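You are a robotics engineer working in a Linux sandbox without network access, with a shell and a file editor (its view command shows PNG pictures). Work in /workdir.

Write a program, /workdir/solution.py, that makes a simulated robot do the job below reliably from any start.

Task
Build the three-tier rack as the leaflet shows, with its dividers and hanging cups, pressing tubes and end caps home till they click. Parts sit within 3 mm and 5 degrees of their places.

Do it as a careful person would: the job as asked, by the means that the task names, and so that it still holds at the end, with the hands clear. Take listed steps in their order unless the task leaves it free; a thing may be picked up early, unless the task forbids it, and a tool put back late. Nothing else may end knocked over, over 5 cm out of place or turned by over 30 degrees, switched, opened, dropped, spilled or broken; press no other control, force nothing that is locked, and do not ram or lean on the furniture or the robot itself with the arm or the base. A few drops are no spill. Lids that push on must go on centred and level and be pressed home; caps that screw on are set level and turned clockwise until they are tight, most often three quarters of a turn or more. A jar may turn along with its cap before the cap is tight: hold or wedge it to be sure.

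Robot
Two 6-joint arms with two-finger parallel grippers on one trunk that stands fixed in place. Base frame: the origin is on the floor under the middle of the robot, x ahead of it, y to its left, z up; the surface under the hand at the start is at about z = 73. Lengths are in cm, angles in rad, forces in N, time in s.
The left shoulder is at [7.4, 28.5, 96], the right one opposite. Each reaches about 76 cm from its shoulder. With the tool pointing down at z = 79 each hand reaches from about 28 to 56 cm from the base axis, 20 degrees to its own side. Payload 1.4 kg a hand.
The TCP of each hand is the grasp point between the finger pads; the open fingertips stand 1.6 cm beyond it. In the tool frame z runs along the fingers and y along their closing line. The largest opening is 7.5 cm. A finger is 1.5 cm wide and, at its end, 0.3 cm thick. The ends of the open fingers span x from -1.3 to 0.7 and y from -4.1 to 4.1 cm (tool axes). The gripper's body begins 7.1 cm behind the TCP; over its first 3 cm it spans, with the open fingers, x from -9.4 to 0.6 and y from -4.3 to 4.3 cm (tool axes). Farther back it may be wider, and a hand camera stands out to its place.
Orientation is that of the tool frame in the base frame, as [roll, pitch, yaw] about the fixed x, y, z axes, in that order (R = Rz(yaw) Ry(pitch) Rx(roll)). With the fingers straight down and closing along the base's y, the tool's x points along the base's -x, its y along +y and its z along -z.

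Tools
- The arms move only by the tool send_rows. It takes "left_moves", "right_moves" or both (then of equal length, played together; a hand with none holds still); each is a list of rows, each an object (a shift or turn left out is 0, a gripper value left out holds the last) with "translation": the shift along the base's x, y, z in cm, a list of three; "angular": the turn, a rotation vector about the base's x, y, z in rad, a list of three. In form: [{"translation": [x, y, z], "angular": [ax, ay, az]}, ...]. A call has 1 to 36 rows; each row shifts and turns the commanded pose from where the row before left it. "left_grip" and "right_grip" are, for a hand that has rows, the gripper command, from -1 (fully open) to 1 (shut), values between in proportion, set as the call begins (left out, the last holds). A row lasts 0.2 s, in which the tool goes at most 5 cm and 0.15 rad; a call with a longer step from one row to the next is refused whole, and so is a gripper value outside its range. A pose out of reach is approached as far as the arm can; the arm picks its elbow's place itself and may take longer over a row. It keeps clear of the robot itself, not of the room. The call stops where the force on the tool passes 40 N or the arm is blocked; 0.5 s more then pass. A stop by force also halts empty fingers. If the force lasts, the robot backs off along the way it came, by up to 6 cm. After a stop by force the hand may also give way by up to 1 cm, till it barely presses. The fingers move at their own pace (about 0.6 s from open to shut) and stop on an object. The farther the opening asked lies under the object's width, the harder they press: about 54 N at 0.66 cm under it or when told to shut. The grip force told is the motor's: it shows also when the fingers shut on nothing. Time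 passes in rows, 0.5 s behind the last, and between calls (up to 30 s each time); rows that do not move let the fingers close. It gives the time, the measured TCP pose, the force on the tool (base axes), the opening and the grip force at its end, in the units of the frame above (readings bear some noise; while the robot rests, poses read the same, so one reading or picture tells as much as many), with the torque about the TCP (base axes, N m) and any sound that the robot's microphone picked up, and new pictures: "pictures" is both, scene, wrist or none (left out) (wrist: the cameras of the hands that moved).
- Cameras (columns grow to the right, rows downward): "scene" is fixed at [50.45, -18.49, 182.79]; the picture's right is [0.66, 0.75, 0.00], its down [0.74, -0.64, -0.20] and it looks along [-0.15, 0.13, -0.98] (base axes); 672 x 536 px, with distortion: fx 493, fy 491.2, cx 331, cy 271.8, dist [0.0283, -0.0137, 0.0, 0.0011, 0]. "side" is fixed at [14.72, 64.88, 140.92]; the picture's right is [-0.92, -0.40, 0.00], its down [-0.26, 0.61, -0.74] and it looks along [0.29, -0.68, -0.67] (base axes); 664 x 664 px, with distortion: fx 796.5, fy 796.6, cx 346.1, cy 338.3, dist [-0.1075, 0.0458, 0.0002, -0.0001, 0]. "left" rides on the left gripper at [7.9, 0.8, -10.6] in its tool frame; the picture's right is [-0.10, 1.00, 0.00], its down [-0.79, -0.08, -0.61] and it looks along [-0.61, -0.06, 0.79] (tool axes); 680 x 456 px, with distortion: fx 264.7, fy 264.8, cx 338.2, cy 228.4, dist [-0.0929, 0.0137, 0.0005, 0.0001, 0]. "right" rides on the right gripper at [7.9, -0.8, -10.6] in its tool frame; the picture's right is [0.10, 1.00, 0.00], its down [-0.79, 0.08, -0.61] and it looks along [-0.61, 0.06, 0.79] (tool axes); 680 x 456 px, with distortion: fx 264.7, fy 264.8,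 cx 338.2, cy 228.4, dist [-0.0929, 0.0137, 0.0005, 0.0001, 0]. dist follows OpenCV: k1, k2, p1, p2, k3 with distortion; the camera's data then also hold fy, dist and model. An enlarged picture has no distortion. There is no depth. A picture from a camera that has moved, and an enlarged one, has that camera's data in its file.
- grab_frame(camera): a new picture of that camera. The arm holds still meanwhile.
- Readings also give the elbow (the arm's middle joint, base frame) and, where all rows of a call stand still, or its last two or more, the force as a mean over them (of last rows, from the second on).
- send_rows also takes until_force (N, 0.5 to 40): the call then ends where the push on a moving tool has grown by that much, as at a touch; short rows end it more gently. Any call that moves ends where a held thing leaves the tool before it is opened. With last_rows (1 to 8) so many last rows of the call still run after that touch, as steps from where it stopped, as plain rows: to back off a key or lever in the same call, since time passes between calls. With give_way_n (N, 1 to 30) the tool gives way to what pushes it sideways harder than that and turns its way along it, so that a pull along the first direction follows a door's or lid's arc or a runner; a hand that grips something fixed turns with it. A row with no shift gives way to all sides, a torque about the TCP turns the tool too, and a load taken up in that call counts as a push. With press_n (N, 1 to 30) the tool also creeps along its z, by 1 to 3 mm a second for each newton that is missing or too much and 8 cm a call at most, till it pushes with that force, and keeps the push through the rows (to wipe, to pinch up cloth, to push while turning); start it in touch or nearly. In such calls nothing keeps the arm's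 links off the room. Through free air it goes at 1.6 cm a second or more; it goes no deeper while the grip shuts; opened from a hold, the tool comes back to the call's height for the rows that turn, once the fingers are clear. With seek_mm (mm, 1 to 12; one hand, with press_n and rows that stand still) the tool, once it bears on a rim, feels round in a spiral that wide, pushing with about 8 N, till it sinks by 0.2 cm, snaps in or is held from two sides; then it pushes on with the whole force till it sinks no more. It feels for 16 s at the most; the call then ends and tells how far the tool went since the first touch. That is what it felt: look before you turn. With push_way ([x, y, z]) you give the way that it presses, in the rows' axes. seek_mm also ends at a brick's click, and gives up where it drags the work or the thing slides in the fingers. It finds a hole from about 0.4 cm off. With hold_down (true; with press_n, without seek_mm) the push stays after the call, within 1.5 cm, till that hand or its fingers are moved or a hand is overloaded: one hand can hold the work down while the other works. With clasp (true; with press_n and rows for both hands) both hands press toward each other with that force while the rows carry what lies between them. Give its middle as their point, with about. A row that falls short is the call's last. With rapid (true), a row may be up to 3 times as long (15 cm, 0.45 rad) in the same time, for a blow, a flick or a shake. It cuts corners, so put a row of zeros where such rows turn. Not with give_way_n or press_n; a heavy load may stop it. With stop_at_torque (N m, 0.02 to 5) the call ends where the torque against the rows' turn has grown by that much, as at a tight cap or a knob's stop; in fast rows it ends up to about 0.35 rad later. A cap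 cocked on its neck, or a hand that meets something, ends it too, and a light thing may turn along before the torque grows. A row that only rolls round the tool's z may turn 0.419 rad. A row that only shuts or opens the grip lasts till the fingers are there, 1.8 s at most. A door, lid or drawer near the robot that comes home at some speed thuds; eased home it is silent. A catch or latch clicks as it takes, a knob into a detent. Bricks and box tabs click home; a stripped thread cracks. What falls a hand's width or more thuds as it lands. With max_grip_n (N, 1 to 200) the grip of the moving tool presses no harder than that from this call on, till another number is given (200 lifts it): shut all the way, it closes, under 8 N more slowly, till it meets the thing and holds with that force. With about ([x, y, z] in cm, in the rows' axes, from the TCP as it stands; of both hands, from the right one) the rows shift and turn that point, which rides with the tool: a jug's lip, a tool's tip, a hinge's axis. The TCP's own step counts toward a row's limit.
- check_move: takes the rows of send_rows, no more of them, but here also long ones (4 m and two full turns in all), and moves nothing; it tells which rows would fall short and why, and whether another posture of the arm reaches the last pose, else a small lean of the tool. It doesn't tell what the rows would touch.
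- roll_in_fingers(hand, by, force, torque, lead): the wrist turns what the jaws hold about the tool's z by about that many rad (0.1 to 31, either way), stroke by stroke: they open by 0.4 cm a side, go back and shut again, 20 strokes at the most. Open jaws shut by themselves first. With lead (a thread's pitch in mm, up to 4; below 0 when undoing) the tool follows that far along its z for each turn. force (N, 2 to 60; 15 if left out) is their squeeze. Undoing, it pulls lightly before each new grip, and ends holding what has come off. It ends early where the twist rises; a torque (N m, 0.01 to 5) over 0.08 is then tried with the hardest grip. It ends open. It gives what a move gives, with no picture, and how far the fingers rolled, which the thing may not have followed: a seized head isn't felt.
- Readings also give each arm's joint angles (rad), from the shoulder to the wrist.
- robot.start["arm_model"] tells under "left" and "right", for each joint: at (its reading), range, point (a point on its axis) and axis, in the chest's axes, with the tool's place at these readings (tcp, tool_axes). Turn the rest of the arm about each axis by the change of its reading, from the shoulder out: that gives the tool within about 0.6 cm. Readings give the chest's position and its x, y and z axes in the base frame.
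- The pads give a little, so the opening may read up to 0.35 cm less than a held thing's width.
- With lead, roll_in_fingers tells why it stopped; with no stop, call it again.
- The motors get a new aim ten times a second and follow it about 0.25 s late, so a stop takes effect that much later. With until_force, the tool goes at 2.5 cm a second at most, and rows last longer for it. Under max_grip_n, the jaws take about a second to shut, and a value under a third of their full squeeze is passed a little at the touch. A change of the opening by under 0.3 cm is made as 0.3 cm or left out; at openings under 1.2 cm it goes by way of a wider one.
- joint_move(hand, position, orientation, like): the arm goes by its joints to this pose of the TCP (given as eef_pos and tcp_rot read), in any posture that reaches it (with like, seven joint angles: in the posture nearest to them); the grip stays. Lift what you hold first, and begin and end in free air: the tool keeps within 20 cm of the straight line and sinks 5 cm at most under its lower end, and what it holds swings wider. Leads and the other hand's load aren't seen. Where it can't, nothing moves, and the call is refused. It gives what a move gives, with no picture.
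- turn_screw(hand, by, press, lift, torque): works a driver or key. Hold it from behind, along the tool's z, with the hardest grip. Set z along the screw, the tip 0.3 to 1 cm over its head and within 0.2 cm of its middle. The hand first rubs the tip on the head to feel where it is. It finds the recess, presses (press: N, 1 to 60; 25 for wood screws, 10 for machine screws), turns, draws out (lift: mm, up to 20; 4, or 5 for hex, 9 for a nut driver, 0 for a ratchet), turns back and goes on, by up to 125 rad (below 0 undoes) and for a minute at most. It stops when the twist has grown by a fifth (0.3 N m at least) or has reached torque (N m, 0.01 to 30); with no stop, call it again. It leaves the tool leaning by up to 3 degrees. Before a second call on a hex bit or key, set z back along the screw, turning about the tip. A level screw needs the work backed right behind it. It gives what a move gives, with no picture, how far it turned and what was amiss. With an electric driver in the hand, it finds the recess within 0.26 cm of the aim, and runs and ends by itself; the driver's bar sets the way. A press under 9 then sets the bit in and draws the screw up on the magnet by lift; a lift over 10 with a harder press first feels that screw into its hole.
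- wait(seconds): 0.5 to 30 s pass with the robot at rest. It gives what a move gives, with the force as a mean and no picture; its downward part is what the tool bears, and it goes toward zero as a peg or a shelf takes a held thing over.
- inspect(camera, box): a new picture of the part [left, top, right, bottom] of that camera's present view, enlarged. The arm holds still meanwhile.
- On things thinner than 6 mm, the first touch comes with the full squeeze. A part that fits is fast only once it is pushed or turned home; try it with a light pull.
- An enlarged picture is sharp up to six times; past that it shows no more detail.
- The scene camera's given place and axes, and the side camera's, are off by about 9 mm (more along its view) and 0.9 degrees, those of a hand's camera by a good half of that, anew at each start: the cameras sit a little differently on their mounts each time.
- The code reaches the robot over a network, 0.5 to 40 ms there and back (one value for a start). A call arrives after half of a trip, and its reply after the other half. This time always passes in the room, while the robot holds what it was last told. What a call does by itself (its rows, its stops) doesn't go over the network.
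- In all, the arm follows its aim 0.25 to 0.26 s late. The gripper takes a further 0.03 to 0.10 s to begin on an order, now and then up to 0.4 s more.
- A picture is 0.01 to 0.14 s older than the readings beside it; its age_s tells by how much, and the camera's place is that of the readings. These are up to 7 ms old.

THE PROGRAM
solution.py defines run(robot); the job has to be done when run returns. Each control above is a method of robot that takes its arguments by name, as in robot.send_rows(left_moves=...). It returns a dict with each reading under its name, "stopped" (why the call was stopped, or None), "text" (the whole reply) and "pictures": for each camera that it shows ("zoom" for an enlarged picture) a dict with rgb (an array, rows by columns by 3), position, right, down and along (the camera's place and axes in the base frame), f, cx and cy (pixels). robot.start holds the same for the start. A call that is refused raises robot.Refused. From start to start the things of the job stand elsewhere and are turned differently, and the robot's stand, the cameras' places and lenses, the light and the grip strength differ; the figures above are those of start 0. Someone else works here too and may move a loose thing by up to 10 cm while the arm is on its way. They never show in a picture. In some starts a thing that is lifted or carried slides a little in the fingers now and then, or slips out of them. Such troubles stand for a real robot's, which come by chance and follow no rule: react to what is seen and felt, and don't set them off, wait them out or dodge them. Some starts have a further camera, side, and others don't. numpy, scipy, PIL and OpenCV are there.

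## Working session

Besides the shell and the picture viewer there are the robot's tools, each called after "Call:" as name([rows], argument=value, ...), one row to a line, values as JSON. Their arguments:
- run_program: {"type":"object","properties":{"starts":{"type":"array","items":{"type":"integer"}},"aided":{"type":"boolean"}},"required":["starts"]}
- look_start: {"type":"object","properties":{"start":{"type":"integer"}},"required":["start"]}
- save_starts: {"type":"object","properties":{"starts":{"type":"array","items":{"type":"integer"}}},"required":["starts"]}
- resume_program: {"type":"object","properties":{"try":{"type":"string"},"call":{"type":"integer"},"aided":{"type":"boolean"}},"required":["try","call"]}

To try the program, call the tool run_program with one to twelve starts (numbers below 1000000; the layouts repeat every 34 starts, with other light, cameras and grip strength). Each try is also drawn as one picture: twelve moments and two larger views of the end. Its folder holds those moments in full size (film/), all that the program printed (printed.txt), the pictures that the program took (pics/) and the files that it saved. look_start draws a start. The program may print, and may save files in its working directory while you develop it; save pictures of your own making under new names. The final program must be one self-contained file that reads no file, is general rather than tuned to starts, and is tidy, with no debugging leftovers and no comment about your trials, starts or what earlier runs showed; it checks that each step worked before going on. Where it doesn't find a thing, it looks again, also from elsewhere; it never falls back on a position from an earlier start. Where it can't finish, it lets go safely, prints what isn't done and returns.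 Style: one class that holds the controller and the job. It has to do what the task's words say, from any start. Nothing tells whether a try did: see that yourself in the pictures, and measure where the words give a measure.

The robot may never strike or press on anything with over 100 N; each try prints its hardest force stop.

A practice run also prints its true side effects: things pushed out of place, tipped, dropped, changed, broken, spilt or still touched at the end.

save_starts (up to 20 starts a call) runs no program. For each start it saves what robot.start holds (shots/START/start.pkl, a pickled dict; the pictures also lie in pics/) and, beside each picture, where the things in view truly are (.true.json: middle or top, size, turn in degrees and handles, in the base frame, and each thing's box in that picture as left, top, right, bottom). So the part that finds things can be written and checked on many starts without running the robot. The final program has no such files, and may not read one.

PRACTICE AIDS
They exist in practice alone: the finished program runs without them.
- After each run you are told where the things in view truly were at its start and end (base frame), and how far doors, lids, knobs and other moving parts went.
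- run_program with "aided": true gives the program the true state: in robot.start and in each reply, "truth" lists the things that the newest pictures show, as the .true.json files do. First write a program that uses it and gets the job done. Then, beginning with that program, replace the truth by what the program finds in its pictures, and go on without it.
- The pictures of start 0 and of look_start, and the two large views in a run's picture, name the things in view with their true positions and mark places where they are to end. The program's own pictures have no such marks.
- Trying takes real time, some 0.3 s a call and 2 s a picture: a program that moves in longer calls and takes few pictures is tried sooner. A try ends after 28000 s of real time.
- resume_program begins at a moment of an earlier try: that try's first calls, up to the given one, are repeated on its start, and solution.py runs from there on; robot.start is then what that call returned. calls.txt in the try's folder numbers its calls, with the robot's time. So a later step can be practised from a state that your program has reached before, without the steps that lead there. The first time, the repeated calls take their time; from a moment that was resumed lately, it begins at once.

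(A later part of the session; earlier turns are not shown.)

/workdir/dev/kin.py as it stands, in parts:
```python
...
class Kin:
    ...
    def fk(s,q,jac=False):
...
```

```bash
cd /workdir; cat dev/src/a_geom.py; cat dev/src/b_vis.py
```

```text
"""Builds the three-tier rack with two arms.

Every part has an edge model. The models are fitted to the pictures, and a
Kalman filter joins the fits into one estimate of the parts, the cameras'
mounts and the arms' joint errors. Each part is picked up, lined up by sight,
pressed home and checked. Lengths are in cm, angles in rad, forces in N.
"""
from itertools import product
from types import SimpleNamespace as Record

import cv2
import numpy as np
from numpy.linalg import inv, norm
from scipy.spatial import ConvexHull
from scipy.spatial.transform import Rotation

DEG = np.pi / 180
UP = np.array([0., 0., 1.])
TABLE = 73.6


# ---------------------------------------------------------------- poses

def unit(v):
    return v / (norm(v, axis=-1, keepdims=True) + 1e-12)


def pose(place=(0, 0, 0), turn=(0, 0, 0)):
    """The 4 x 4 matrix of a place and a rotation vector."""
    T = np.eye(4)
    T[:3, :3] = cv2.Rodrigues(np.array(turn, float))[0]
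    T[:3, 3] = place
    return T


def frame(axes, place):
    """The 4 x 4 matrix of a place and three axes, made orthonormal."""
    return pose(place, Rotation.from_matrix(np.transpose(axes)).as_rotvec())


def twist(T):
    """Place and rotation vector of a pose, as six numbers."""
    return np.r_[T[:3, 3], Rotation.from_matrix(T[:3, :3]).as_rotvec()]


def gap(A, B):
    """The shift and the turn that lead from pose A to pose B."""
    return B[:3, 3] - A[:3, 3], Rotation.from_matrix(B[:3, :3] @ A[:3, :3].T).as_rotvec()


def shifted(T, by):
    return pose(by) @ T


def apply(T, points):
    return np.asarray(points) @ T[:3, :3].T + T[:3, 3]


def adjoint(T):
    R = T[:3, :3]
    return np.block([[R, np.cross(T[:3, 3], R.T).T], [np.zeros((3, 3)), R]])


def downward(yaw, tilt):
    """Tool axes: fingers down, then leant forward by tilt, facing yaw."""
    return pose(turn=yaw * UP) @ pose(turn=(0, np.pi - tilt, 0))


# ---------------------------------------------------------------- shapes

def ring(radius, z, centre=(0, 0), count=32):
    angle = np.arange(count) * 2 * np.pi / count
    return np.c_[centre + radius * np.c_[np.cos(angle), np.sin(angle)], np.full(count, z)]


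def rounded(a, b, radius, z, centre=(0, 0)):
    """A rectangle of half sides a and b with round corners."""
    angle = (np.arange(4)[:, None] + np.linspace(0, 1, 5)).ravel() * np.pi / 2
    corner = np.repeat([(1, 1), (-1, 1), (-1, -1), (1, -1)], 5, 0) * (a - radius, b - radius)
    return np.c_[centre + corner + radius * np.c_[np.cos(angle), np.sin(angle)], np.full(20, z)]


def loft(rings, pitch=0.22):
    """Points on the convex edges of the skin through the rings.

    A row holds the point, the normals of its two faces, whether the edge is
    sharp, and the point at which its visibility is tested.
    """
    V = np.array(rings)
    W = np.roll(V, -1, 1)
    normal = unit(np.cross(W[:-1] - V[1:], W[1:] - V[:-1]))
    middle = (V[:-1] + V[1:] + W[:-1] + W[1:]) / 4
    around = V[1:-1], W[1:-1], normal[:-1], normal[1:], middle[1:] - middle[:-1]
    across = V[:-1], V[1:], np.roll(normal, 1, 1), normal, middle - np.roll(middle, 1, 1)
    A, B, n1, n2, step = (np.r_[a.reshape(-1, 3), b.reshape(-1, 3)] for a, b in zip(around, across))
    bend = (n1 * n2).sum(1)
    convex = ((n2 - n1) * step).sum(1) > 1e-4
    count = np.maximum(np.round(norm(B - A, axis=1) / pitch), 1).astype(int) * convex
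    i = np.repeat(np.arange(len(A)), count)
    t = (np.arange(len(i)) - (np.cumsum(count) - count)[i] + 0.5) / count[i]
    P = A[i] + t[:, None] * (B - A)[i]
    return np.c_[P, n1[i], n2[i], bend[i] < np.cos(35 * DEG), P]


def corners(low, high):
    return np.array(list(product(*zip(low, high))), float)


def solid(points):
    """The convex hull of points, as bounding planes."""
    hull = ConvexHull(points)
    centre = (points.min(0) + points.max(0)) / 2
    return Record(planes=np.unique(hull.equations.round(4), axis=0), points=points[hull.vertices],
                  centre=centre, radius=norm(points - centre, axis=1).max())


def shape(edges, *bodies):
    """Edges to be fitted, and convex bodies that hide and obstruct."""
    solids = [solid(body) for body in bodies]
    points = np.vstack([s.points for s in solids])
    return Record(edges=np.vstack(edges), solids=solids, box=corners(points.min(0), points.max(0)))


def block(a, b, low, high, centre=(0, 0)):
    square = np.array([(1, 1), (-1, 1), (-1, -1), (1, -1)])
    return [np.c_[centre + square * (a, b) * k, np.full(4, z)]
            for k, z in ((0, low), (1, low), (1, high), (0, high))]


def walls(a, b, thick, height):
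    """The floor and the four walls of an open box, as convex bodies."""
    wall = [corners((a - thick, 0.3 - b, 0), (a, b - 0.3, height)),
            corners((0.3 - a, b - thick, 0), (a - 0.3, b, height))]
    floor = corners((0.3 - a, 0.3 - b, 0), (a - 0.3, b - 0.3, 0.3))
    return wall + [w * (-1, -1, 1) for w in wall] + [floor]


def turned(*sections):
    """A round part from the (radius, height) outlines of its convex sections."""
    outline = [point for section in sections for point in section]
    outline = [(0, outline[0][1])] + outline + [(0, outline[-1][1])]
    return shape([loft([ring(r, z) for r, z in outline], 0.15)],
                 *(np.vstack([ring(r, z, count=8) for r, z in section]) for section in sections))


TRAY_HEIGHT = 3.6
SOCKETS = [(x * 8.975, y * 4.0) for x, y in product((1, -1), repeat=2)]


def tray_shape():
    a, b, thick, top = 8.0, 5.5, 0.25, TRAY_HEIGHT
    edges = [loft([rounded(a, b, 0.6, 0), rounded(a, b, 0.6, top - 0.03),
                   rounded(a - thick, b - thick, 0.35, top - 0.03),
                   rounded(a - thick, b - thick, 0.35, 0.3)], 0.3)]
    bodies = walls(a, b, thick, top - 0.03)
    for centre in SOCKETS:
        outline = (0.765, 0), (1.175, 0), (1.175, top), (0.765, top), (0.57, top - 0.18), (0.57, 2)
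        socket = loft([ring(r, z, centre) for r, z in outline])
        socket[socket[:, 2] > top - 0.2, 12] = top
        edges.append(socket)
        bodies.append(np.r_[ring(1.175, 0, centre, 10), ring(1.175, top, centre, 10)])
    return shape(edges, *bodies)


def tube_shape(length):
    """Its origin is the middle of the lower shoulder."""
    return turned([(0.43, -1.4), (0.55, -1.28), (0.55, 0)], [(0.8, 0), (0.8, length)],
                  [(0.55, length), (0.55, length + 0.8), (0.27, length + 1.3)])


def cap_shape():
    """Its origin is the middle of the head's underside."""
    return turned([(0.43, -1.0), (0.55, -0.88), (0.55, 0)],
                  [(1.05, 0), (1.05, 1.4), (0.85, 1.8), (0.5, 2.0)])


def cup_shape():
    """Its origin is the middle of the bottom; the hook is on the +y side."""
    a, b, thick, rim, top = 2.5, 1.7, 0.25, 4.5, 4.9
    body = [rounded(a, b, 0.55, 0), rounded(a, b, 0.55, rim),
            rounded(a - thick, b - thick, 0.3, rim), rounded(a - thick, b - thick, 0.3, 0.3)]
    roof = block(1.5, 0.475, top - 0.2, top, (0, 1.925))
    lip = block(1.5, 0.1, top - 1.4, top - 0.2, (0, 2.3))
    neck = block(1.5, 0.125, rim, top - 0.2, (0, 1.575))
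    outer = loft(block(1.5, 0.475, top - 1.4, top, (0, 1.925)), 0.15)
    outer = outer[(outer[:, 2] > top - 0.3) | (outer[:, 1] > 2.3)]
    return shape([loft(body, 0.15), outer], *walls(a, b, thick, rim), *map(np.vstack, (roof, lip, neck)))


def slab_shape(a, b, height):
    rings = block(a, b, 0, height)
    return shape([loft(rings)], np.vstack(rings))


# ---------------------------------------------------------------- pictures

def lens(picture):
    """A picture with its lens data; camera points map to it by project."""
    rgb = picture["rgb"]
    return Record(rgb=rgb, size=np.array(rgb.shape[1::-1]), dist=picture.get("dist"), blurs={},
                  f=np.array([picture["f"], picture.get("fy", picture["f"])]),
                  c=np.array([picture["cx"], picture["cy"]]) - 0.5)


def camera_pose(picture):
    return frame([picture[k] for k in ("right", "down", "along")], picture["position"])


def project(view, points):
    u = points[..., :2] / np.maximum(points[..., 2:], 0.5)
    if view.dist is not None:
        k1, k2, p1, p2 = view.dist[:4]
        x, y = u[..., 0], u[..., 1]
        r2 = np.minimum(x * x + y * y, 4)
        k = 1 + k1 * r2 + k2 * r2 * r2
        u = np.stack([x * k + 2 * p1 * x * y + p2 * (r2 + 2 * x * x),
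                      y * k + 2 * p2 * x * y + p1 * (r2 + 2 * y * y)], -1)
    return u * view.f + view.c


def blurred(view, sigma):
    """The smoothed picture on a log scale, so that contrast ignores the light."""
    if sigma not in view.blurs:
        view.blurs[sigma] = cv2.log(cv2.GaussianBlur(view.rgb.astype(np.float32), (0, 0), sigma) + 20)
    return view.blurs[sigma]


def sample(image, pixels):
    pixels = pixels.astype(np.float32)
    return cv2.remap(image, pixels[..., 0], pixels[..., 1], cv2.INTER_LINEAR,
                     borderMode=cv2.BORDER_REPLICATE)


def hidden(points, blockers):
    """Which points, in camera axes, lie behind a (pose, solids) blocker."""
    out = np.zeros(len(points), bool)
    rays = unit(points)
    for T, solids in blockers:
        centres = apply(T, [s.centre for s in solids])
        radii = np.array([s.radius for s in solids])
        near = (rays @ centres.T) ** 2 > (centres ** 2).sum(1) - radii ** 2
        for k in np.flatnonzero(near.any(0)):
            i = np.flatnonzero(near[:, k] & ~out)
            normals = solids[k].planes[:, :3] @ T[:3, :3].T
            room = normals @ T[:3, 3] - solids[k].planes[:, 3] - 0.04
            rate = points[i] @ normals.T
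            t = room / np.where(abs(rate) < 1e-9, 1e-9, rate)
            out[i] = np.where(rate < 0, t, 0).max(1) < np.where(rate >= 0, t, 1).min(1)
    return out


def outline(view, T, edges, up, blockers=()):
    """The edge points that show when the shape has pose T in camera axes.

    Each gets its normal in the picture, and the side that should be the
    brighter one because it faces up (0 where that is unknown).
    """
    eye = unit(inv(T)[:3, 3] - edges[:, :3])
    a, b = (eye * edges[:, 3:6]).sum(1), (eye * edges[:, 6:9]).sum(1)
    keep = np.where(edges[:, 9] > 0, np.maximum(a, b) > 0.03, a * b < 0)
    X = apply(T, edges[:, :3])
    u = project(view, X[keep])
    keep[keep] = (X[keep, 2] > 2) & (u > 4).all(1) & (u < view.size - 5).all(1)
    keep[keep] = ~hidden(apply(T, edges[keep, 10:]), blockers)
    edges, X, a, b = edges[keep], X[keep], a[keep], b[keep]
    tangent = unit(np.cross(edges[:, 3:6], edges[:, 6:9])) @ T[:3, :3].T
    tangent = unit(project(view, X + 0.02 * tangent) - project(view, X))
    l1, l2 = edges[:, 3:6] @ up, edges[:, 6:9] @ up
    light = np.where(a > 0.1, l1, 0.6 * (l2 < 0.6) * l2 / 0.6) - np.where(b > 0.1, l2, (l1 < 0.6) * l1)
    return Record(points=edges[:, :3], normals=tangent[:, ::-1] * (1, -1), kept=keep,
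                  bright=np.sign(light) * (abs(light) > 0.25) * edges[:, 9])


def find_edges(view, pixels, line, reach):
    """Offset and contrast of the likeliest picture edge along each normal."""
    sigma = 0.8 if reach < 4 else 1.2 if reach < 8 else 1.8
    steps = np.arange(-reach - 2, reach + 3)
    path = pixels[:, None] + steps[:, None] * line.normals[:, None]
    side = 2 * sigma * line.normals[:, None, ::-1] * (1, -1)
    strips = [sample(blurred(view, sigma), path + k * side) for k in (-1, 0, 1)]
    total = sum(strips)
    slope = (total[:, 2:] - total[:, :-2]) / 6
    skew = (strips[2] - strips[0])[:, 1:-1] / (4 * sigma)
    strength = np.sqrt((slope ** 2).mean(-1)) * sigma
    merit = strength - 1.5 * np.sqrt((skew ** 2).mean(-1)) * sigma
    merit *= np.where(line.bright[:, None] * slope.mean(-1) < 0, 0.3, 1)
    peak = (strength[:, 1:-1] >= strength[:, :-2]) & (strength[:, 1:-1] > strength[:, 2:])
    merit = np.clip(merit[:, 1:-1], 0, 0.05) * peak
    best = (merit * np.exp(-1.4 * (steps[2:-2] / reach) ** 2)).argmax(1)
    rows = np.arange(len(pixels))
    a, b, c = (strength[rows, best + k] for k in range(3))
    fine = np.clip((a - c) / np.minimum(2 * (a - 2 * b + c), -1e-6), -0.5, 0.5)
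    return best - reach + fine, merit[rows, best]


def edge_maps(view, shrink):
    """Edge strength for 16 signed and 8 unsigned directions, spread a little."""
    key = "maps", shrink
    if key not in view.blurs:
        image = cv2.resize(blurred(view, 1.2), None, fx=1 / shrink, fy=1 / shrink,
                           interpolation=cv2.INTER_AREA)
        gx, gy = (cv2.Sobel(image, -1, *order, scale=1 / 8) for order in ((1, 0), (0, 1)))
        xx, yy, xy = (gx * gx).mean(-1), (gy * gy).mean(-1), (gx * gy).mean(-1)
        size = np.sqrt(np.hypot(xx - yy, 2 * xy))
        angle = np.arctan2(2 * xy, xx - yy) / 2
        angle += np.pi * (gx.mean(-1) * np.cos(angle) + gy.mean(-1) * np.sin(angle) < 0)
        sector, size = angle * 8 / np.pi, size ** 2 / (size ** 2 + 0.02 ** 2)
        maps = [size * np.clip(1.7 - abs((sector - k + 8) % 16 - 8), 0, 1) for k in range(16)]
        maps += [maps[k] + maps[k + 8] for k in range(8)]
        view.blurs[key] = np.stack([cv2.GaussianBlur(cv2.dilate(m.astype(np.float32), None), (0, 0), 0.8)
                                    for m in maps])
    return view.blurs[key]


def edge_score(view, shrink, points, line, pick):
    """Mean edge strength under each set of camera points."""
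    maps = edge_maps(view, shrink)
    normals, bright = line.normals[pick], line.bright[pick]
    sector = np.round(np.arctan2(normals[:, 1], normals[:, 0]) * 8 / np.pi).astype(int)
    sector = np.where(bright == 0, 16 + sector % 8, (sector + 8 * (bright < 0)) % 16)
    u = np.floor((project(view, points) + 0.5) / shrink).astype(int)
    return maps[sector, u[..., 1].clip(0, maps.shape[1] - 1), u[..., 0].clip(0, maps.shape[2] - 1)].mean(-1)


def coarse_search(view, T, cov, line, blur):
    """The best twist out of rounds of random ones, drawn ever closer."""
    rng = np.random.default_rng(0)
    pick = rng.permutation(len(line.points))[:130]
    root = np.linalg.cholesky(cov)
    draws = 1.3 * rng.normal(size=(3000 if blur > 12 else 600, 6))
    for shrink in (8, 6, 4, 4, 2, 2)[0 if blur > 30 else 2 if blur > 8 else 4:]:
        x = draws @ root.T
        turn = T[:3, :3] @ Rotation.from_rotvec(x[:, 3:]).as_matrix()
        points = line.points[pick] @ turn.transpose(0, 2, 1) + apply(T, x[:, :3])[:, None]
        score = edge_score(view, shrink, points, line, pick) - 0.002 * (draws ** 2).sum(1)
        best = draws[np.argsort(-score)[:25]]
        spread = 0.4 * np.cov(best.T) + 0.0004 * np.eye(6)
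        draws = np.r_[best, best[rng.integers(0, 12, 700)] + rng.multivariate_normal(np.zeros(6), spread, 700)]
    return root @ draws[0]


def pixel_rates(view, T, line):
    """The edge points' pixels, and their motion along the normals per twist."""
    X = apply(T, line.points)
    u = project(view, X)
    rate = np.stack([((project(view, X + 1e-3 * e) - u) * line.normals).sum(1) for e in np.eye(3)], 1)
    rate = 1e3 * rate @ T[:3, :3]
    return u, np.c_[rate, np.cross(line.points, rate)]


def fit_shape(view, prior, cov, edges, up, blockers):
    """Fits a shape's pose in camera axes, given a prior and its covariance.

    blockers(T) lists what may hide the shape when it has pose T. The result
    holds the share of edge points that were found, and what the picture says
    about the twist from the prior, in information form.
    """
    line = outline(view, prior, edges, up, blockers(prior))
    if len(line.points) < 25:
        return None
    cov = cov + 1e-8 * np.eye(6)
    rates = pixel_rates(view, prior, line)[1]
    blur = np.sqrt(((rates @ cov) * rates).sum(1).mean())
    x = coarse_search(view, prior, cov, line, blur) if blur > 2 else np.zeros(6)
    T = prior @ pose(x[:3], x[3:])
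    for stage, reach in enumerate((7, 5, 4, 3, 3)):
        if stage == 3 or (stage == 0 and blur > 2):
            line = outline(view, T, edges, up, blockers(T))
            if len(line.points) < 25:
                return None
        u, rates = pixel_rates(view, T, line)
        offset, merit = find_edges(view, u, line, reach)
        x, step = twist(inv(prior) @ T), np.zeros(6)
        for _ in range(4):
            miss = offset - rates @ step
            weight = np.minimum(merit / 0.02, 1) ** 2 / (1 + (miss / (0.2 * reach)) ** 2) ** 1.5
            weight /= 1.5 + len(weight) / 150
            info = (rates.T * weight) @ rates
            pull = (rates.T * weight) @ (offset + rates @ x)
            step = np.linalg.solve(info + inv(cov), pull) - x
        T = T @ pose(step[:3], step[3:])
    found = (abs(offset - rates @ step) < 1.2) & (merit > 0.005)
    x = x + step
    return Record(T=T, info=info, pull=pull, quality=found.mean(), found=found, line=line,
                  surprise=np.sqrt(x @ inv(cov) @ x), blur=blur)
```

```bash
cd /workdir; cat dev/kin.py dev/rb.py dev/g1.py dev/showlog.py dev/grid.py
```

```text
import numpy as np
from scipy.spatial.transform import Rotation as Rot
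def rv(v): return Rot.from_rotvec(v).as_matrix()
def lg(R): return Rot.from_matrix(R).as_rotvec()
def pose(R,p):
    T=np.eye(4); T[:3,:3]=R; T[:3,3]=p; return T
def inv(T):
    return pose(T[:3,:3].T,-T[:3,:3].T@T[:3,3])
J=[0,1,3,4,5,6]
class Kin:
    def __init__(s,m,chest):
        s.at=np.array(m['at'])[J]; s.rng=np.array(m['range'])[J]
        s.pt=np.array(m['point'])[J]+chest; s.ax=np.array(m['axis'])[J]; s.ax/=np.linalg.norm(s.ax,axis=1)[:,None]
        s.T0=pose(Rot.from_matrix(np.array(m['tool_axes']).T).as_matrix(),np.array(m['tcp'])+chest)
    def fk(s,q,jac=False):
        T=np.eye(4); P=[];A=[]
        for i in range(6):
            P.append(T[:3,:3]@s.pt[i]+T[:3,3]);A.append(T[:3,:3]@s.ax[i])
            R=rv(s.ax[i]*(q[i]-s.at[i])); T=T@pose(R,s.pt[i]-R@s.pt[i])
        T=T@s.T0
        if jac:
            P=np.array(P);A=np.array(A)
            return T,np.vstack([np.cross(A,T[:3,3]-P).T,A.T]),P
        return T
    def ik(s,T,q):
        q=q.copy()
        for k in range(60):
            F,Jc,_=s.fk(q,True)
            e=np.r_[T[:3,3]-F[:3,3],20*lg(T[:3,:3]@F[:3,:3].T)]
            if np.linalg.norm(e)<1e-3: break
            Jc[3:]*=20
            d=np.linalg.solve(Jc.T@Jc+1.0*np.eye(6),Jc.T@e)
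            q=np.clip(q+d/max(1,np.abs(d).max()/0.3),s.rng[:,0],s.rng[:,1])
        return q,np.linalg.norm(e)
def toolR(yaw,tilt,side=0):
    return Rot.from_euler('ZYX',[yaw,-tilt,side],degrees=True).as_matrix()@np.diag([-1.,1,-1])
import numpy as np, time, pickle
from kin import *
np.set_printoptions(precision=3,suppress=True,linewidth=170)
class RB:
    def __init__(s,robot):
        s.robot=robot; s.r=robot.start
        s.cmd={h:s.read(h) for h in ('left','right')}
        s.log=[]
    def read(s,h):
        return pose(Rot.from_euler('xyz',s.r[h+'_tcp_rot']).as_matrix(),s.r[h+'_eef_pos'])
    def rows(s,A,B,step=3.0,ang=0.12,n=None):
        d=B[:3,3]-A[:3,3]; w=lg(B[:3,:3]@A[:3,:3].T)
        n=n or max(1,int(np.ceil(max(np.linalg.norm(d)/step,np.linalg.norm(w)/ang))))
        return [{'translation':list(d/n),'angular':list(w/n)}]*n
    def go(s,h,T,step=3.0,ang=0.12,hold=0,n=None,frm=None,**kw):
        t=time.time()
        rows=s.rows(s.cmd[h] if frm is None else frm,T,step,ang,n)+[{'translation':[0,0,0]}]*hold
        for i in range(0,len(rows),36):
            s.r=s.robot.send_rows(**{h+'_moves':rows[i:i+36]},**kw)
        s.cmd[h]=T.copy(); s.rep(h,'go %.2fs n=%d'%(time.time()-t,len(rows)))
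        return s.r
    def rep(s,h,tag=''):
        M=s.read(h); T=s.cmd[h]
        print(tag,h,'t',s.r['time_s'],'cmd',T[:3,3],'err',M[:3,3]-T[:3,3],'rot',np.degrees(lg(M[:3,:3]@T[:3,:3].T)),'F',s.r[h+'_wrist_force'],'w',s.r[h+'_width'],s.r['stopped'])
    def snap(s,cam,box=None,tag=''):
        r=s.robot.inspect(camera=cam,box=box) if box is not None else s.robot.grab_frame(camera=cam)
        p=list(r['pictures'].values())[0]
        s.log.append(dict(tag=tag,cam=cam,box=box,pic=p,r={k:v for k,v in s.r.items() if k not in('pictures','text')},truth=r.get('truth')))
        return p
    def save(s): pickle.dump(s.log,open('log.pkl','wb'))
    def campose(s,h):
        return s.read(h)@s.mount[h]
    def setup(s):
        s.mount={}
        for h in ('left','right'):
            p=s.robot.start['pictures'][h]
            C=pose(np.array([p['right'],p['down'],p['along']]).T,p['position'])
            s.mount[h]=inv(s.read(h))@C
        s.P={c:p for c,p in s.robot.start['pictures'].items()}
    def zoomat(s,cam,X,rad,tag=''):
        p=s.P[cam]
        C=s.campose(cam) if cam in s.mount else pose(np.array([p['right'],p['down'],p['along']]).T,p['position'])
        x=C[:3,:3].T@(np.array(X,float)-C[:3,3]); u=x[:2]/x[2]; r2=u@u
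        u=u*(1+p['dist'][0]*r2+p['dist'][1]*r2*r2)*p['f']+[p['cx'],p['cy']]
        H,W=p['rgb'].shape[:2]
        hh=min(H/2,max(H/12,rad/x[2]*p['f'])); ww=hh*W/H
        u=np.clip(u,[ww,hh],[W-ww,H-hh])
        return s.snap(cam,[int(u[0]-ww),int(u[1]-hh),int(u[0]+ww),int(u[1]+hh)],tag)
    def grip(s,h,w,**kw):
        s.r=s.robot.send_rows(**{h+'_moves':[{'translation':[0,0,0]}],h+'_grip':float(np.clip(1-2*w/7.5,-1,1))},**kw); s.rep(h,'grip')
import sys,pickle,time; sys.path.insert(0,'dev')
from main import *
np.set_printoptions(precision=3,suppress=True,linewidth=170)
def overlay(v,T,line,ok=None,sc=1):
    u=project(v,apply(T,line.points)); im=cv2.resize(v.rgb[...,::-1],None,fx=sc,fy=sc,interpolation=cv2.INTER_CUBIC); im=(255*(im/255.)**.75).astype(np.uint8)
    for i,p in enumerate(u): cv2.circle(im,tuple(np.round(((p+.5)*sc-.5)*8).astype(int)),7,(0,255,0) if ok is None or ok[i] else (0,0,255),-1,cv2.LINE_AA,3)
    return im
if __name__=='__main__':
    L=[e for e in pickle.load(open('runs/006_start8/log.pkl','rb')) if e['tag']=='tray']
    W=pose([44.9,4.9,73.6],[0,0,-np.pi/2]); sh=tray_shape(); print(len(sh.edges))
    _,T0=pickle.load(open('dev/f1.pkl','rb')); t=time.time(); out=[]
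    for e,t0 in zip(L,T0):
        v=lens(e['pic']); C=camera_pose(e['pic']); pr=inv(C)@W; A=adjoint(inv(pr))
        cov=A@np.diag(np.r_[.7,.7,.7,.04,.04,.04]**2 if e['cam'] in('left','right') else np.r_[.9,.9,1.5,.015,.015,.015]**2)@A.T
        f=fit_shape(v,pr,cov,sh.edges,UP,lambda T:[(T,sh.solids)]); d=twist(inv(t0)@f.T)
        out.append((f.quality,f.blur,f.surprise,norm(d[:3]),norm(d[3:])/DEG))
        if len(out)==7: cv2.imwrite('dev/g.png',overlay(v,f.T,f.line,f.found,1.5))
    print(time.time()-t); print(np.array(out).T)
import pickle,sys,cv2,numpy as np
# showlog.py rundir out ncols scale idx...
L=pickle.load(open(sys.argv[1]+'/log.pkl','rb'))
if len(sys.argv)==2:
    print([(i,e['tag'],e['cam']) for i,e in enumerate(L)]); sys.exit()
n=int(sys.argv[3]); sc=float(sys.argv[4]); ims=[]
for i in map(int,sys.argv[5:]):
    im=L[i]['pic']['rgb'][...,::-1].copy(); im=cv2.resize(im,None,fx=sc,fy=sc,interpolation=cv2.INTER_AREA if sc<1 else cv2.INTER_CUBIC)
    cv2.putText(im,'%d %s'%(i,L[i]['tag']),(3,14),0,0.45,(0,255,255),1); ims.append(im)
h=max(i.shape[0] for i in ims); w=max(i.shape[1] for i in ims)
ims=[cv2.copyMakeBorder(i,0,h-i.shape[0],0,w-i.shape[1],0) for i in ims]
while len(ims)%n: ims.append(np.zeros((h,w,3),np.uint8))
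cv2.imwrite(sys.argv[2],np.vstack([np.hstack(ims[i:i+n]) for i in range(0,len(ims),n)]))
import cv2,sys,numpy as np
# grid.py out ncols scale files...
out=sys.argv[1]; n=int(sys.argv[2]); sc=float(sys.argv[3]); ims=[cv2.imread(f) for f in sys.argv[4:]]
ims=[cv2.resize(i,None,fx=sc,fy=sc,interpolation=cv2.INTER_AREA if sc<1 else cv2.INTER_CUBIC) for i in ims]
h=max(i.shape[0] for i in ims); w=max(i.shape[1] for i in ims)
L=[]
for i,f in zip(ims,sys.argv[4:]):
    c=np.zeros((h,w,3),np.uint8); c[:i.shape[0],:i.shape[1]]=i; cv2.putText(c,f.split('/')[-1][:-4],(3,14),0,0.45,(0,255,255),1); L.append(c)
while len(L)%n: L.append(np.zeros((h,w,3),np.uint8))
cv2.imwrite(out,np.vstack([np.hstack(L[i:i+n]) for i in range(0,len(L),n)]))
```

View /workdir/start0/pics/000_scene.png

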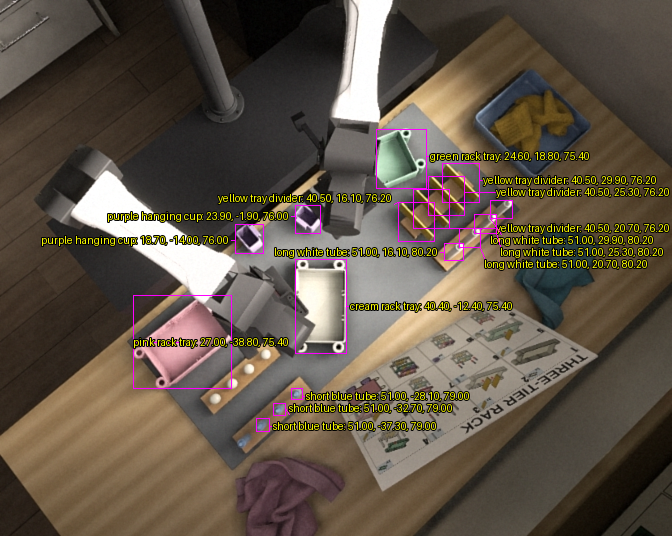

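```bash
cd /workdir; python dev/showlog.py runs/006_start8; python dev/showlog.py runs/006_start8 dev/g.png 3 0.9 55 56 57 58 59 60 61 62 63; cat shots/8/*scene*.true.json 2>/dev/null | head -c 3000; ls shots/8 shots/8/pics
```

```text
[(0, '', 'scene'), (1, 'tray', 'scene'), (2, 'tray', 'side'), (3, 'tray', 'left'), (4, 'tray', 'left'), (5, 'tray', 'left'), (6, 'tray', 'left'), (7, 'tray', 'left'), (8, 'full', 'left'), (9, 'tray', 'left'), (10, 'tray', 'left'), (11, 'tray', 'left'), (12, 'tray', 'left'), (13, 'tray', 'left'), (14, 'full', 'left'), (15, 'tray', 'left'), (16, 'tray', 'left'), (17, 'tray', 'left'), (18, 'tray', 'left'), (19, 'tray', 'left'), (20, 'full', 'left'), (21, 'tray', 'left'), (22, 'tray', 'left'), (23, 'tray', 'left'), (24, 'tray', 'left'), (25, 'tray', 'left'), (26, 'full', 'left'), (27, 'tray', 'left'), (28, 'tray', 'left'), (29, 'tray', 'right'), (30, 'tray', 'right'), (31, 'tray', 'right'), (32, 'tray', 'right'), (33, 'tray', 'right'), (34, 'full', 'right'), (35, 'tray', 'right'), (36, 'tray', 'right'), (37, 'tray', 'right'), (38, 'tray', 'right'), (39, 'tray', 'right'), (40, 'full', 'right'), (41, 'tray', 'right'), (42, 'tray', 'right'), (43, 'tray', 'right'), (44, 'tray', 'right'), (45, 'tray', 'right'), (46, 'full', 'right'), (47, 'tray', 'right'), (48, 'tray', 'right'), (49, 'tray', 'right'), (50, 'tray', 'right'), (51, 'tray', 'right'), (52, 'full', 'right'), (53, 'tray', 'right'), (54, 'tray', 'right'), (55, 'caps', 'right'), (56, 'cap', 'right'), (57, 'cap', 'right'), (58, 'bluetop', 'right'), (59, 'cup', 'right'), (60, 'cup', 'right'), (61, 'cup', 'right'), (62, 'tubes', 'left'), (63, 'whitetop', 'left'), (64, 'pregrip', 'left'), (65, 'grip', 'left'), (66, 'held', 'left'), (67, 'gripside', 'right'), (68, 'tubebottom', 'right'), (69, 'tips',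 'right'), (70, 'hand', 'right'), (71, 'hand', 'side')]
shots/8:
pics
start.pkl

shots/8/pics:
000_left.json
000_left.png
000_left.true.json
000_right.json
000_right.png
000_right.true.json
000_scene.json
000_scene.png
000_scene.true.json
000_side.json
000_side.png
000_side.true.json
```

View /workdir/dev/g.png

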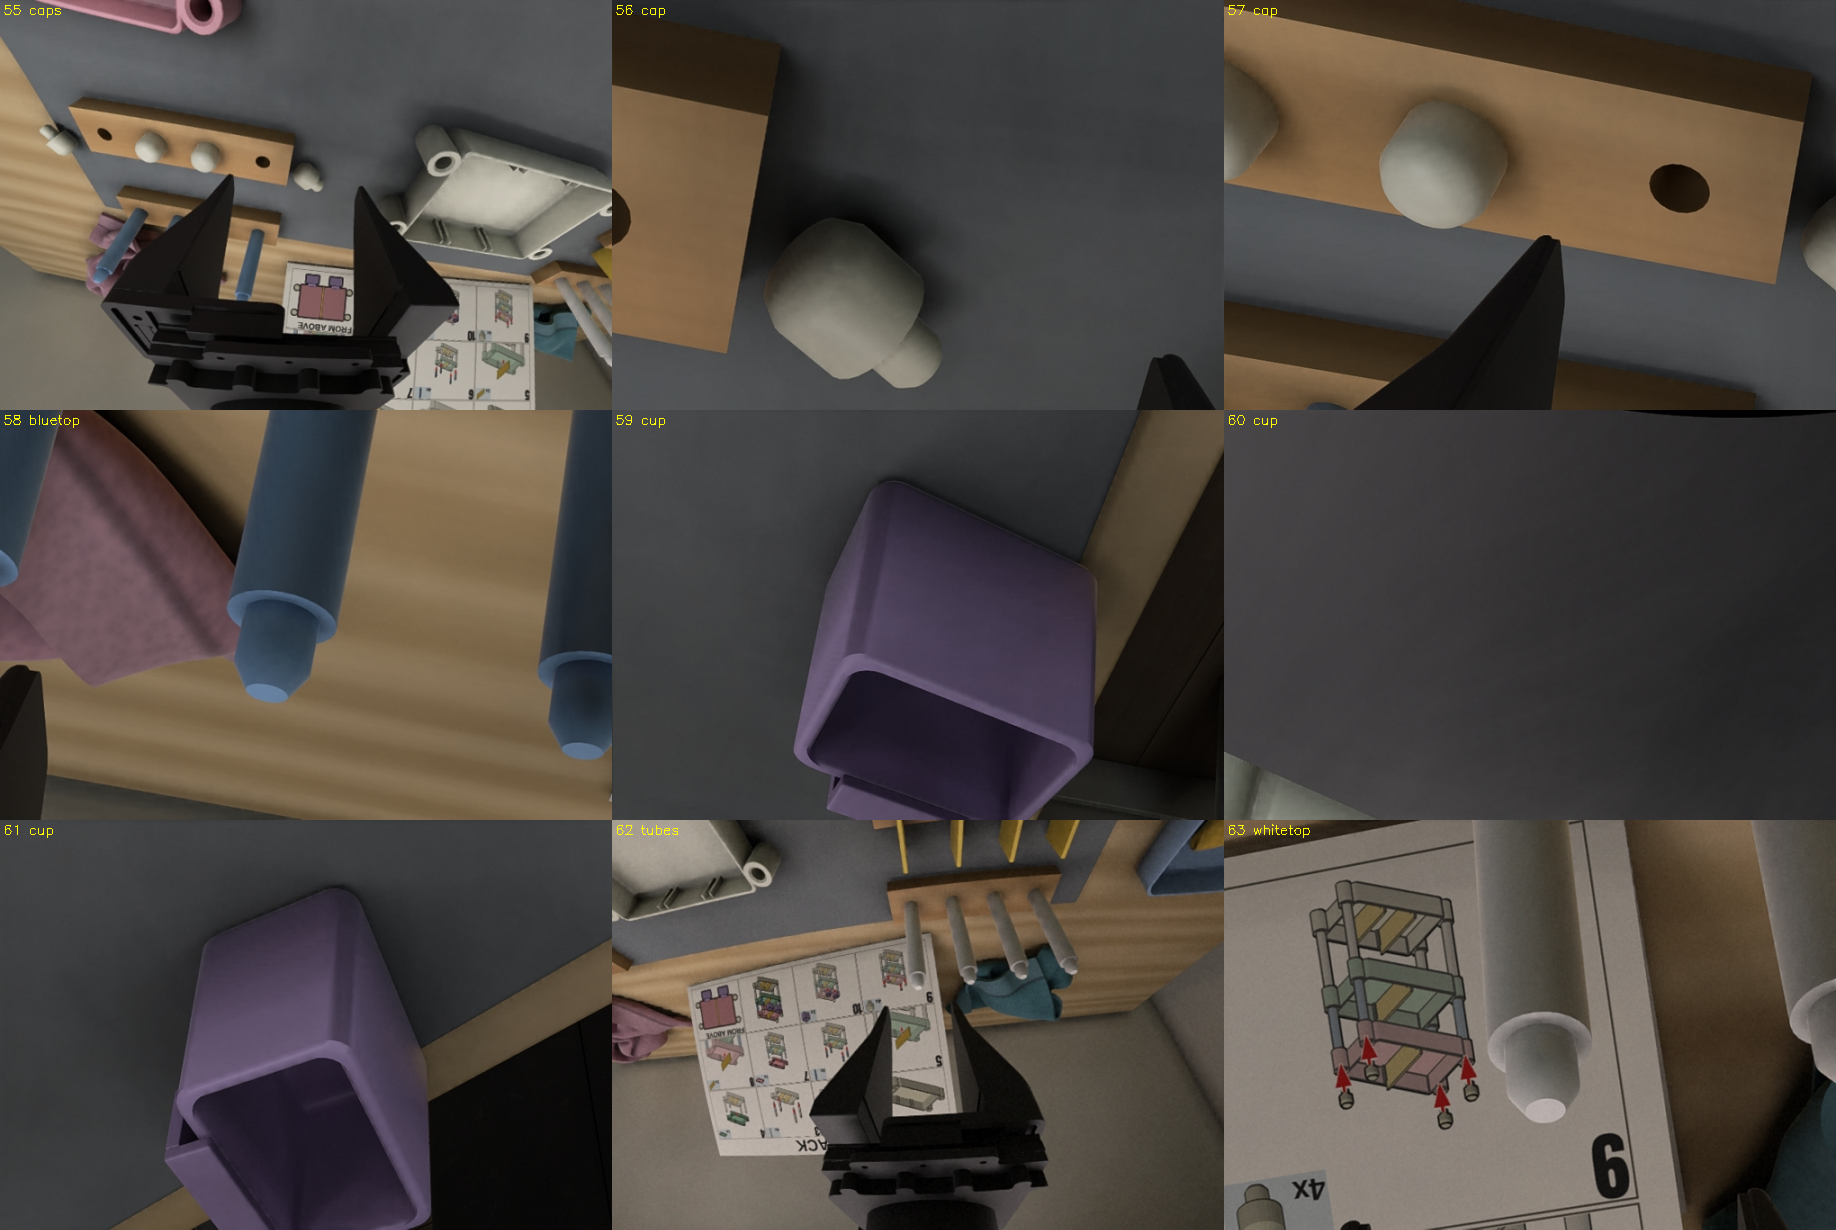

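```bash
cd /workdir; python dev/showlog.py runs/006_start8 dev/g.png 3 0.9 64 65 66 67 68 69 70 71 54; python dev/showlog.py runs/007_start26; ls runs/003_start7/pics | head -50; python -c "
import json
for t in json.load(open('shots/8/pics/000_scene.true.json')): print(t)" | cut -c1-330
```

```text
[(0, 'hand0', 'scene'), (1, 'fing0', 'scene'), (2, 'shut', 'scene'), (3, 'owntip', 'left'), (4, 'owntips', 'left'), (5, 'hand90', 'scene'), (6, 'fing90', 'scene'), (7, 'hand-90', 'scene'), (8, 'fing-90', 'scene'), (9, 'leaf', 'right'), (10, 'leaf', 'right'), (11, 'leaf', 'right')]
000_left.json
000_left.png
000_right.json
000_right.png
000_scene.json
000_scene.png
000_side.json
000_side.png
001_zoom.json
001_zoom.png
002_zoom.json
002_zoom.png
003_zoom.json
003_zoom.png
004_zoom.json
004_zoom.png
005_zoom.json
005_zoom.png
006_zoom.json
006_zoom.png
007_zoom.json
007_zoom.png
008_zoom.json
008_zoom.png
009_zoom.json
009_zoom.png
time_s
things
```

View /workdir/dev/g.png

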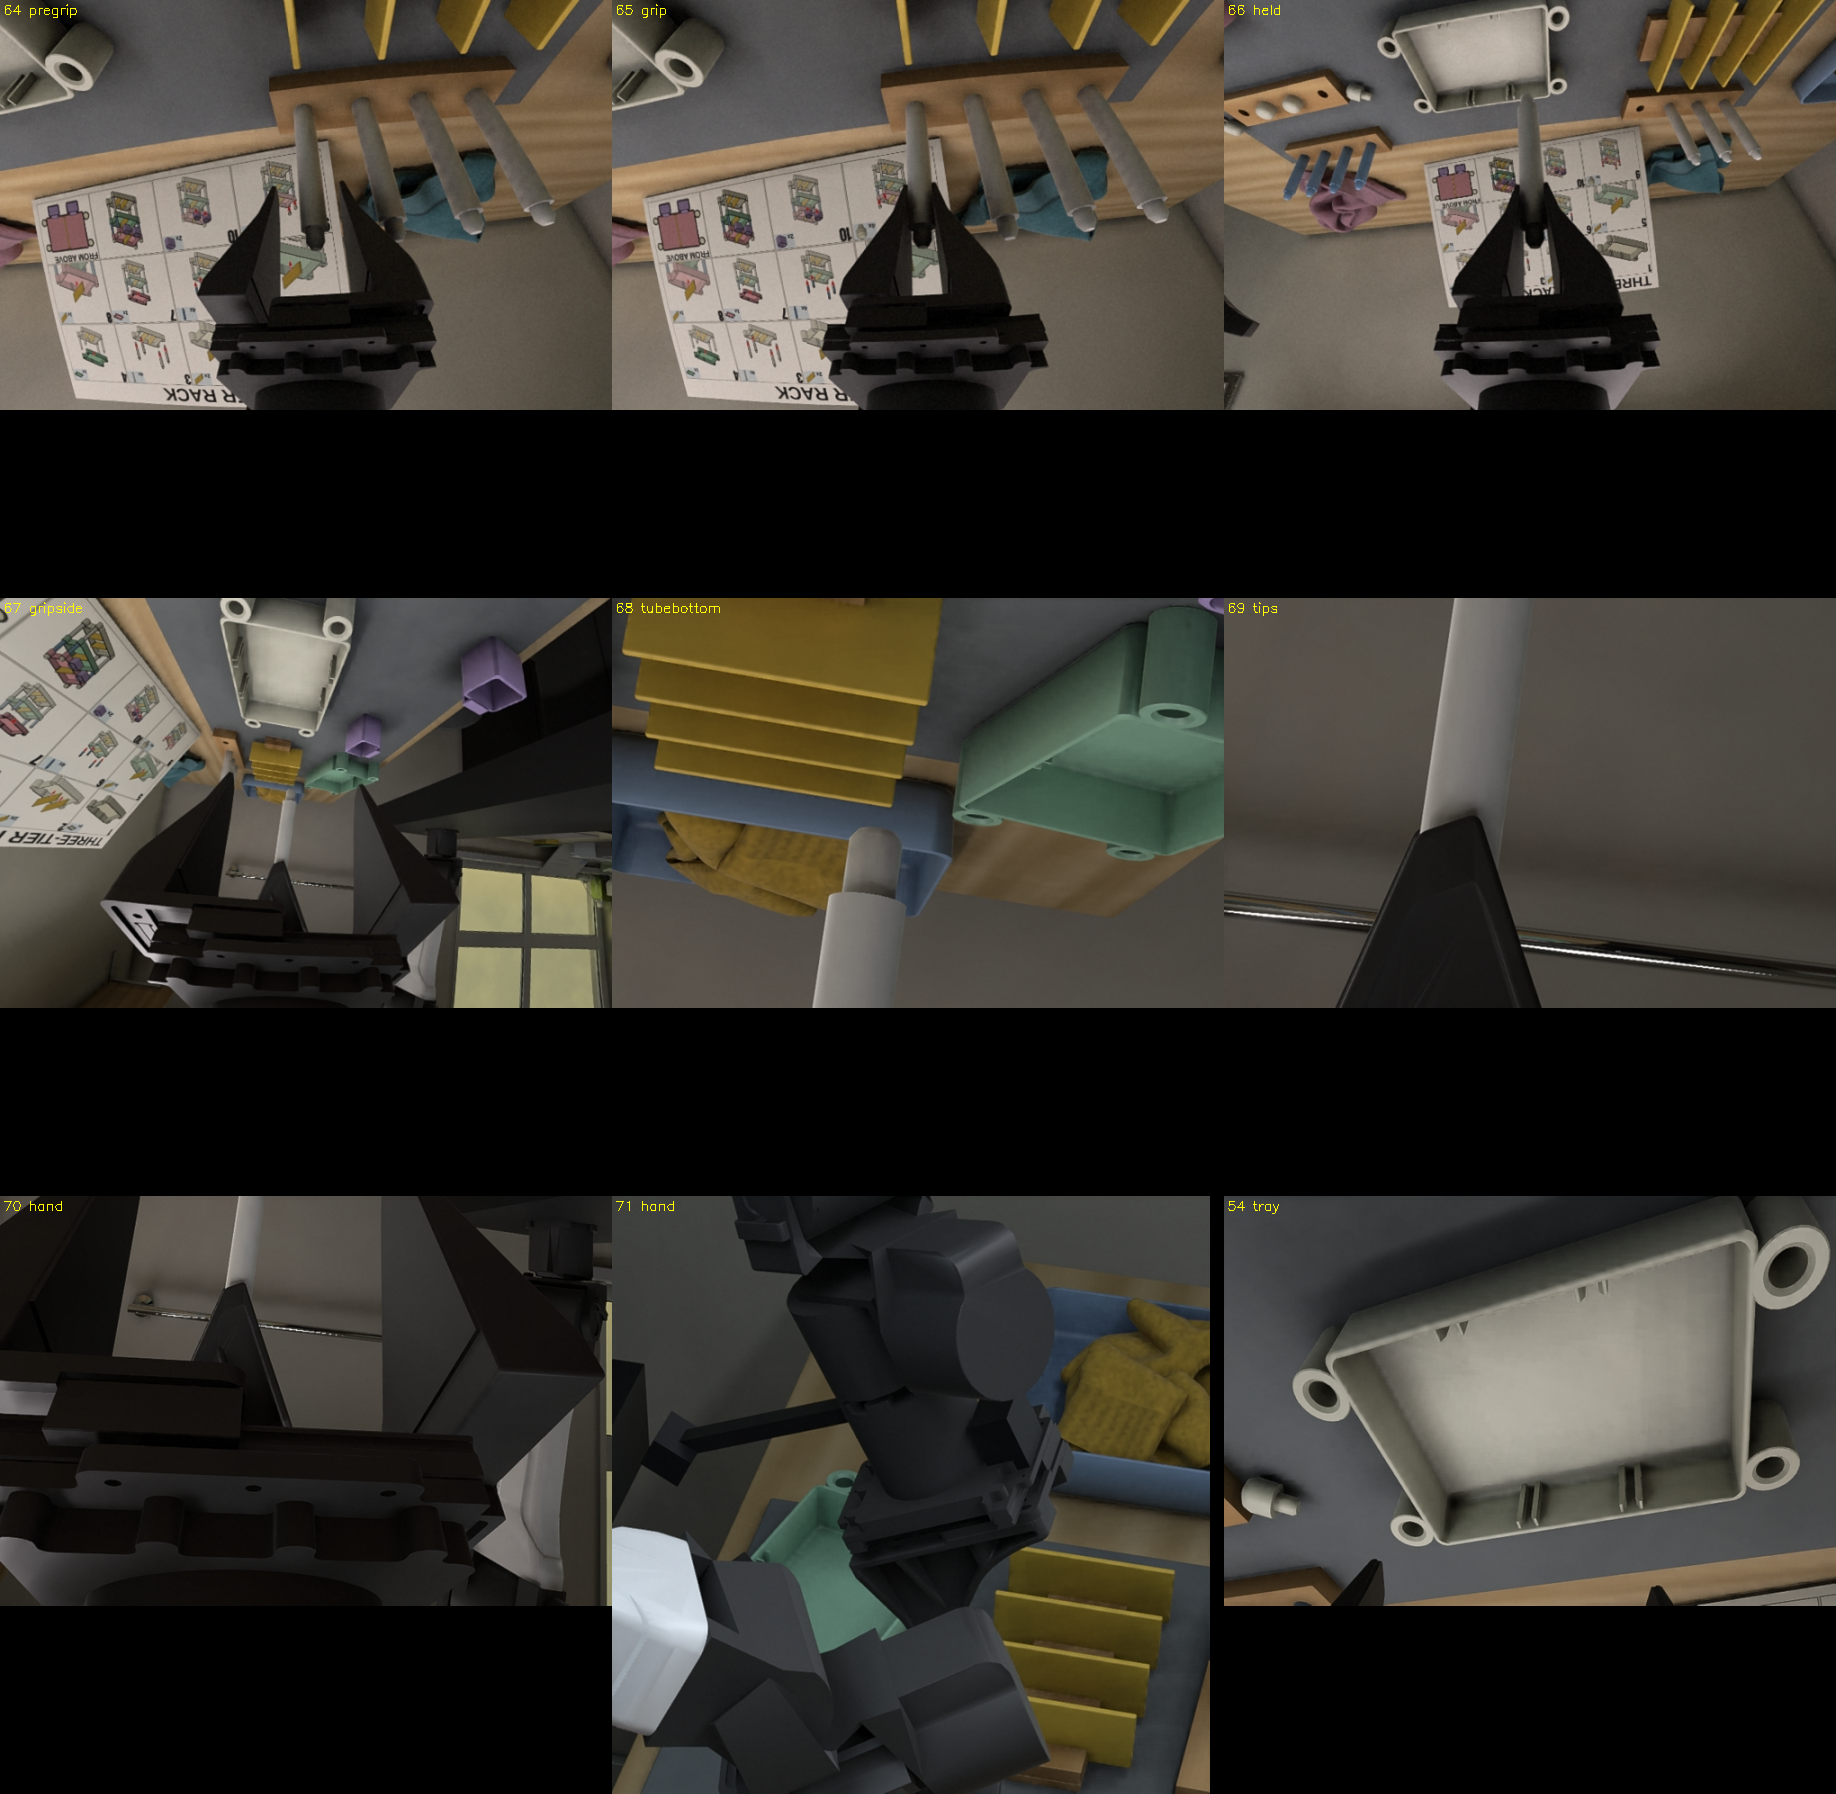

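```bash
cd /workdir; cat > dev/c1.py <<'E'
import json,pickle,sys,collections; sys.path.insert(0,'dev')
from kin import *
np.set_printoptions(precision=3,suppress=True,linewidth=170)
S=collections.defaultdict(collections.Counter)
for s in range(34):
    for t in json.load(open(f'shots/{s}/pics/000_scene.true.json'))['things']:
        S[t['name'] if 'name' in t else t.get('what')][str(t.get('size'))]+=1
for k,v in S.items(): print(k,dict(v))
print(t)
for s in (0,5,17,30):
    st=pickle.load(open(f'shots/{s}/start.pkl','rb'))
    for h in('left','right'):
        k=Kin(st['arm_model'][h],np.array(st['chest position'])); T,Jc,P=k.fk(np.zeros(6),True)
        q=np.array(st[h+'_joint angles'])[J]
        print(s,h,st['chest position'],T[:3,3],P[[0,1,2,3,4,5]].ravel().round(2),k.fk(q)[:3,3]-st[h+'_eef_pos'])
print(st['arm_model']['left']); print({k:v for k,v in st['pictures']['left'].items() if k!='rgb'})
E
python dev/c1.py; python dev/showlog.py runs/007_start26 dev/g.png 3 0.95 3 4 2 9 10 11
```

```text
cream rack tray {'[20.3, 11.0, 3.6]': 34}
green rack tray {'[20.3, 11.0, 3.6]': 34}
pink rack tray {'[20.3, 11.0, 3.6]': 34}
yellow tray divider {'[0.4, 10.3, 4.0]': 136}
purple hanging cup {'[5.0, 4.1, 4.9]': 68}
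long white tube {'[1.6, 1.6, 12.7]': 136}
short blue tube {'[1.6, 1.6, 10.2]': 102}
{'name': 'short blue tube', 'centre': [60.7, -27.8, 79.0], 'size': [1.6, 1.6, 10.2], 'yaw': -90.0, 'tilt': 0, 'foot_top_z': [73.9, 84.1], 'box': [498, 249, 517, 264]}
0 left [-0.01, -0.01, 96.0] [  6.394  13.36  154.3  ] [  5.99  29.99  91.91   7.99  29.99  96.     7.99  29.98 122.4    1.99  29.98 146.91  -1.95  29.99 154.3    1.99  26.45 154.3 ] [-0.012  0.016 -0.031]
0 right [-0.01, -0.01, 96.0] [  6.389 -13.385 154.307] [  5.99 -30.01  91.91   7.99 -30.01  96.     7.99 -30.01 122.4    1.99 -30.01 146.9   -1.96 -30.01 154.3    2.   -26.48 154.3 ] [-0.063 -0.058 -0.003]
5 left [-0.01, -0.02, 96.01] [  6.376  13.35  154.3  ] [  5.99  29.98  91.92   7.99  29.98  96.01   7.99  29.98 122.4    1.98  29.98 146.91  -1.97  29.98 154.31   1.98  26.45 154.3 ] [-0.024 -0.004  0.025]
5 right [-0.01, -0.02, 96.01] [  6.387 -13.391 154.305] [  5.99 -30.02  91.92   7.99 -30.02  96.01   7.99 -30.01 122.41   1.99 -30.02 146.91  -1.96 -30.02 154.3    1.99 -26.48 154.3 ] [-0.016  0.004  0.025]
17 left [-0.03, 0.0, 96.0] [  6.367  13.37  154.289] [  5.97  30.    91.91   7.97  30.    96.     7.97  30.   122.4    1.97  30.   146.89  -1.98  30.   154.3    1.97  26.47 154.29] [-0.05  -0.022 -0.005]
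17 right [-0.03, 0.0, 96.0] [  6.374 -13.367 154.29 ] [  5.97 -30.    91.91   7.97 -30.    96.     7.97 -29.99 122.4    1.98 -30.   146.9   -1.98 -30.   154.29   1.97 -26.46 154.29] [-0.054  0.029  0.028]
30 left [-0.01, 0.01, 96.0] [  6.392  13.375 154.297] [  5.99  30.01  91.91   7.99  30.01  96.     7.99  30.01 122.4    1.99  30.01 146.9   -1.96  30.   154.3    1.99  26.47 154.3 ] [-0.051 -0.009  0.02 ]
30 right [-0.01, 0.01, 96.0] [  6.39  -13.363 154.304] [  5.99 -29.99  91.91   7.99 -29.99  96.     7.99 -29.99 122.4    1.99 -29.99 146.9   -1.96 -29.99 154.3    1.99 -26.46 154.3 ] [-0.019  0.027  0.011]
{'at': [0.78138, 0.32027, 0.0, 1.43955, 1.37672, 1.56608, 0.78016], 'range': [[-2.58309, 3.01942], [-1.53589, 2.05949], [0.0, 0.0], [0.03491, 3.05433], [-1.53589, 1.53589], [0.03491, 3.10669], [-2.05949, 2.05949]], 'point': [[6.0, 30.0, -4.09], [7.42, 28.59, 0.0], [7.42, 28.59, 0.0], [13.32, 22.74, 25.06], [31.2, 5.0, 26.35], [34.03, 2.19, 18.97], [31.23, 4.95, 15.42]], 'axis': [[0.0, 0.0, -1.0], [0.7042, 0.71, 0.0], [0.0, 0.0, 0.0], [0.7042, 0.71, 0.0], [0.7042, 0.71, 0.0], [0.7099, -0.7042, 0.0051], [-0.0002, 0.007, 1.0]], 'slides': [False, False, False, False, False, False, False], 'tcp': [26.83, 4.86, 2.32], 'tool_axes': [[-1.0, 0.0012, -0.0002], [0.0012, 1.0, -0.007], [0.0002, -0.007, -1.0]]}
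{'position': array([ 18.75,   5.74, 108.93]), 'right': array([ 0.098,  0.995, -0.007]), 'down': array([ 0.787, -0.073,  0.613]), 'along': array([ 0.609, -0.066, -0.79 ]), 'f': 264.7, 'cx': 338.2, 'cy': 228.4, 'fy': 264.8, 'dist': array([-0.093,  0.014,  0.001,  0.   ,  0.   ]), 'model': 'radial', 'age_s': 0.112}
```

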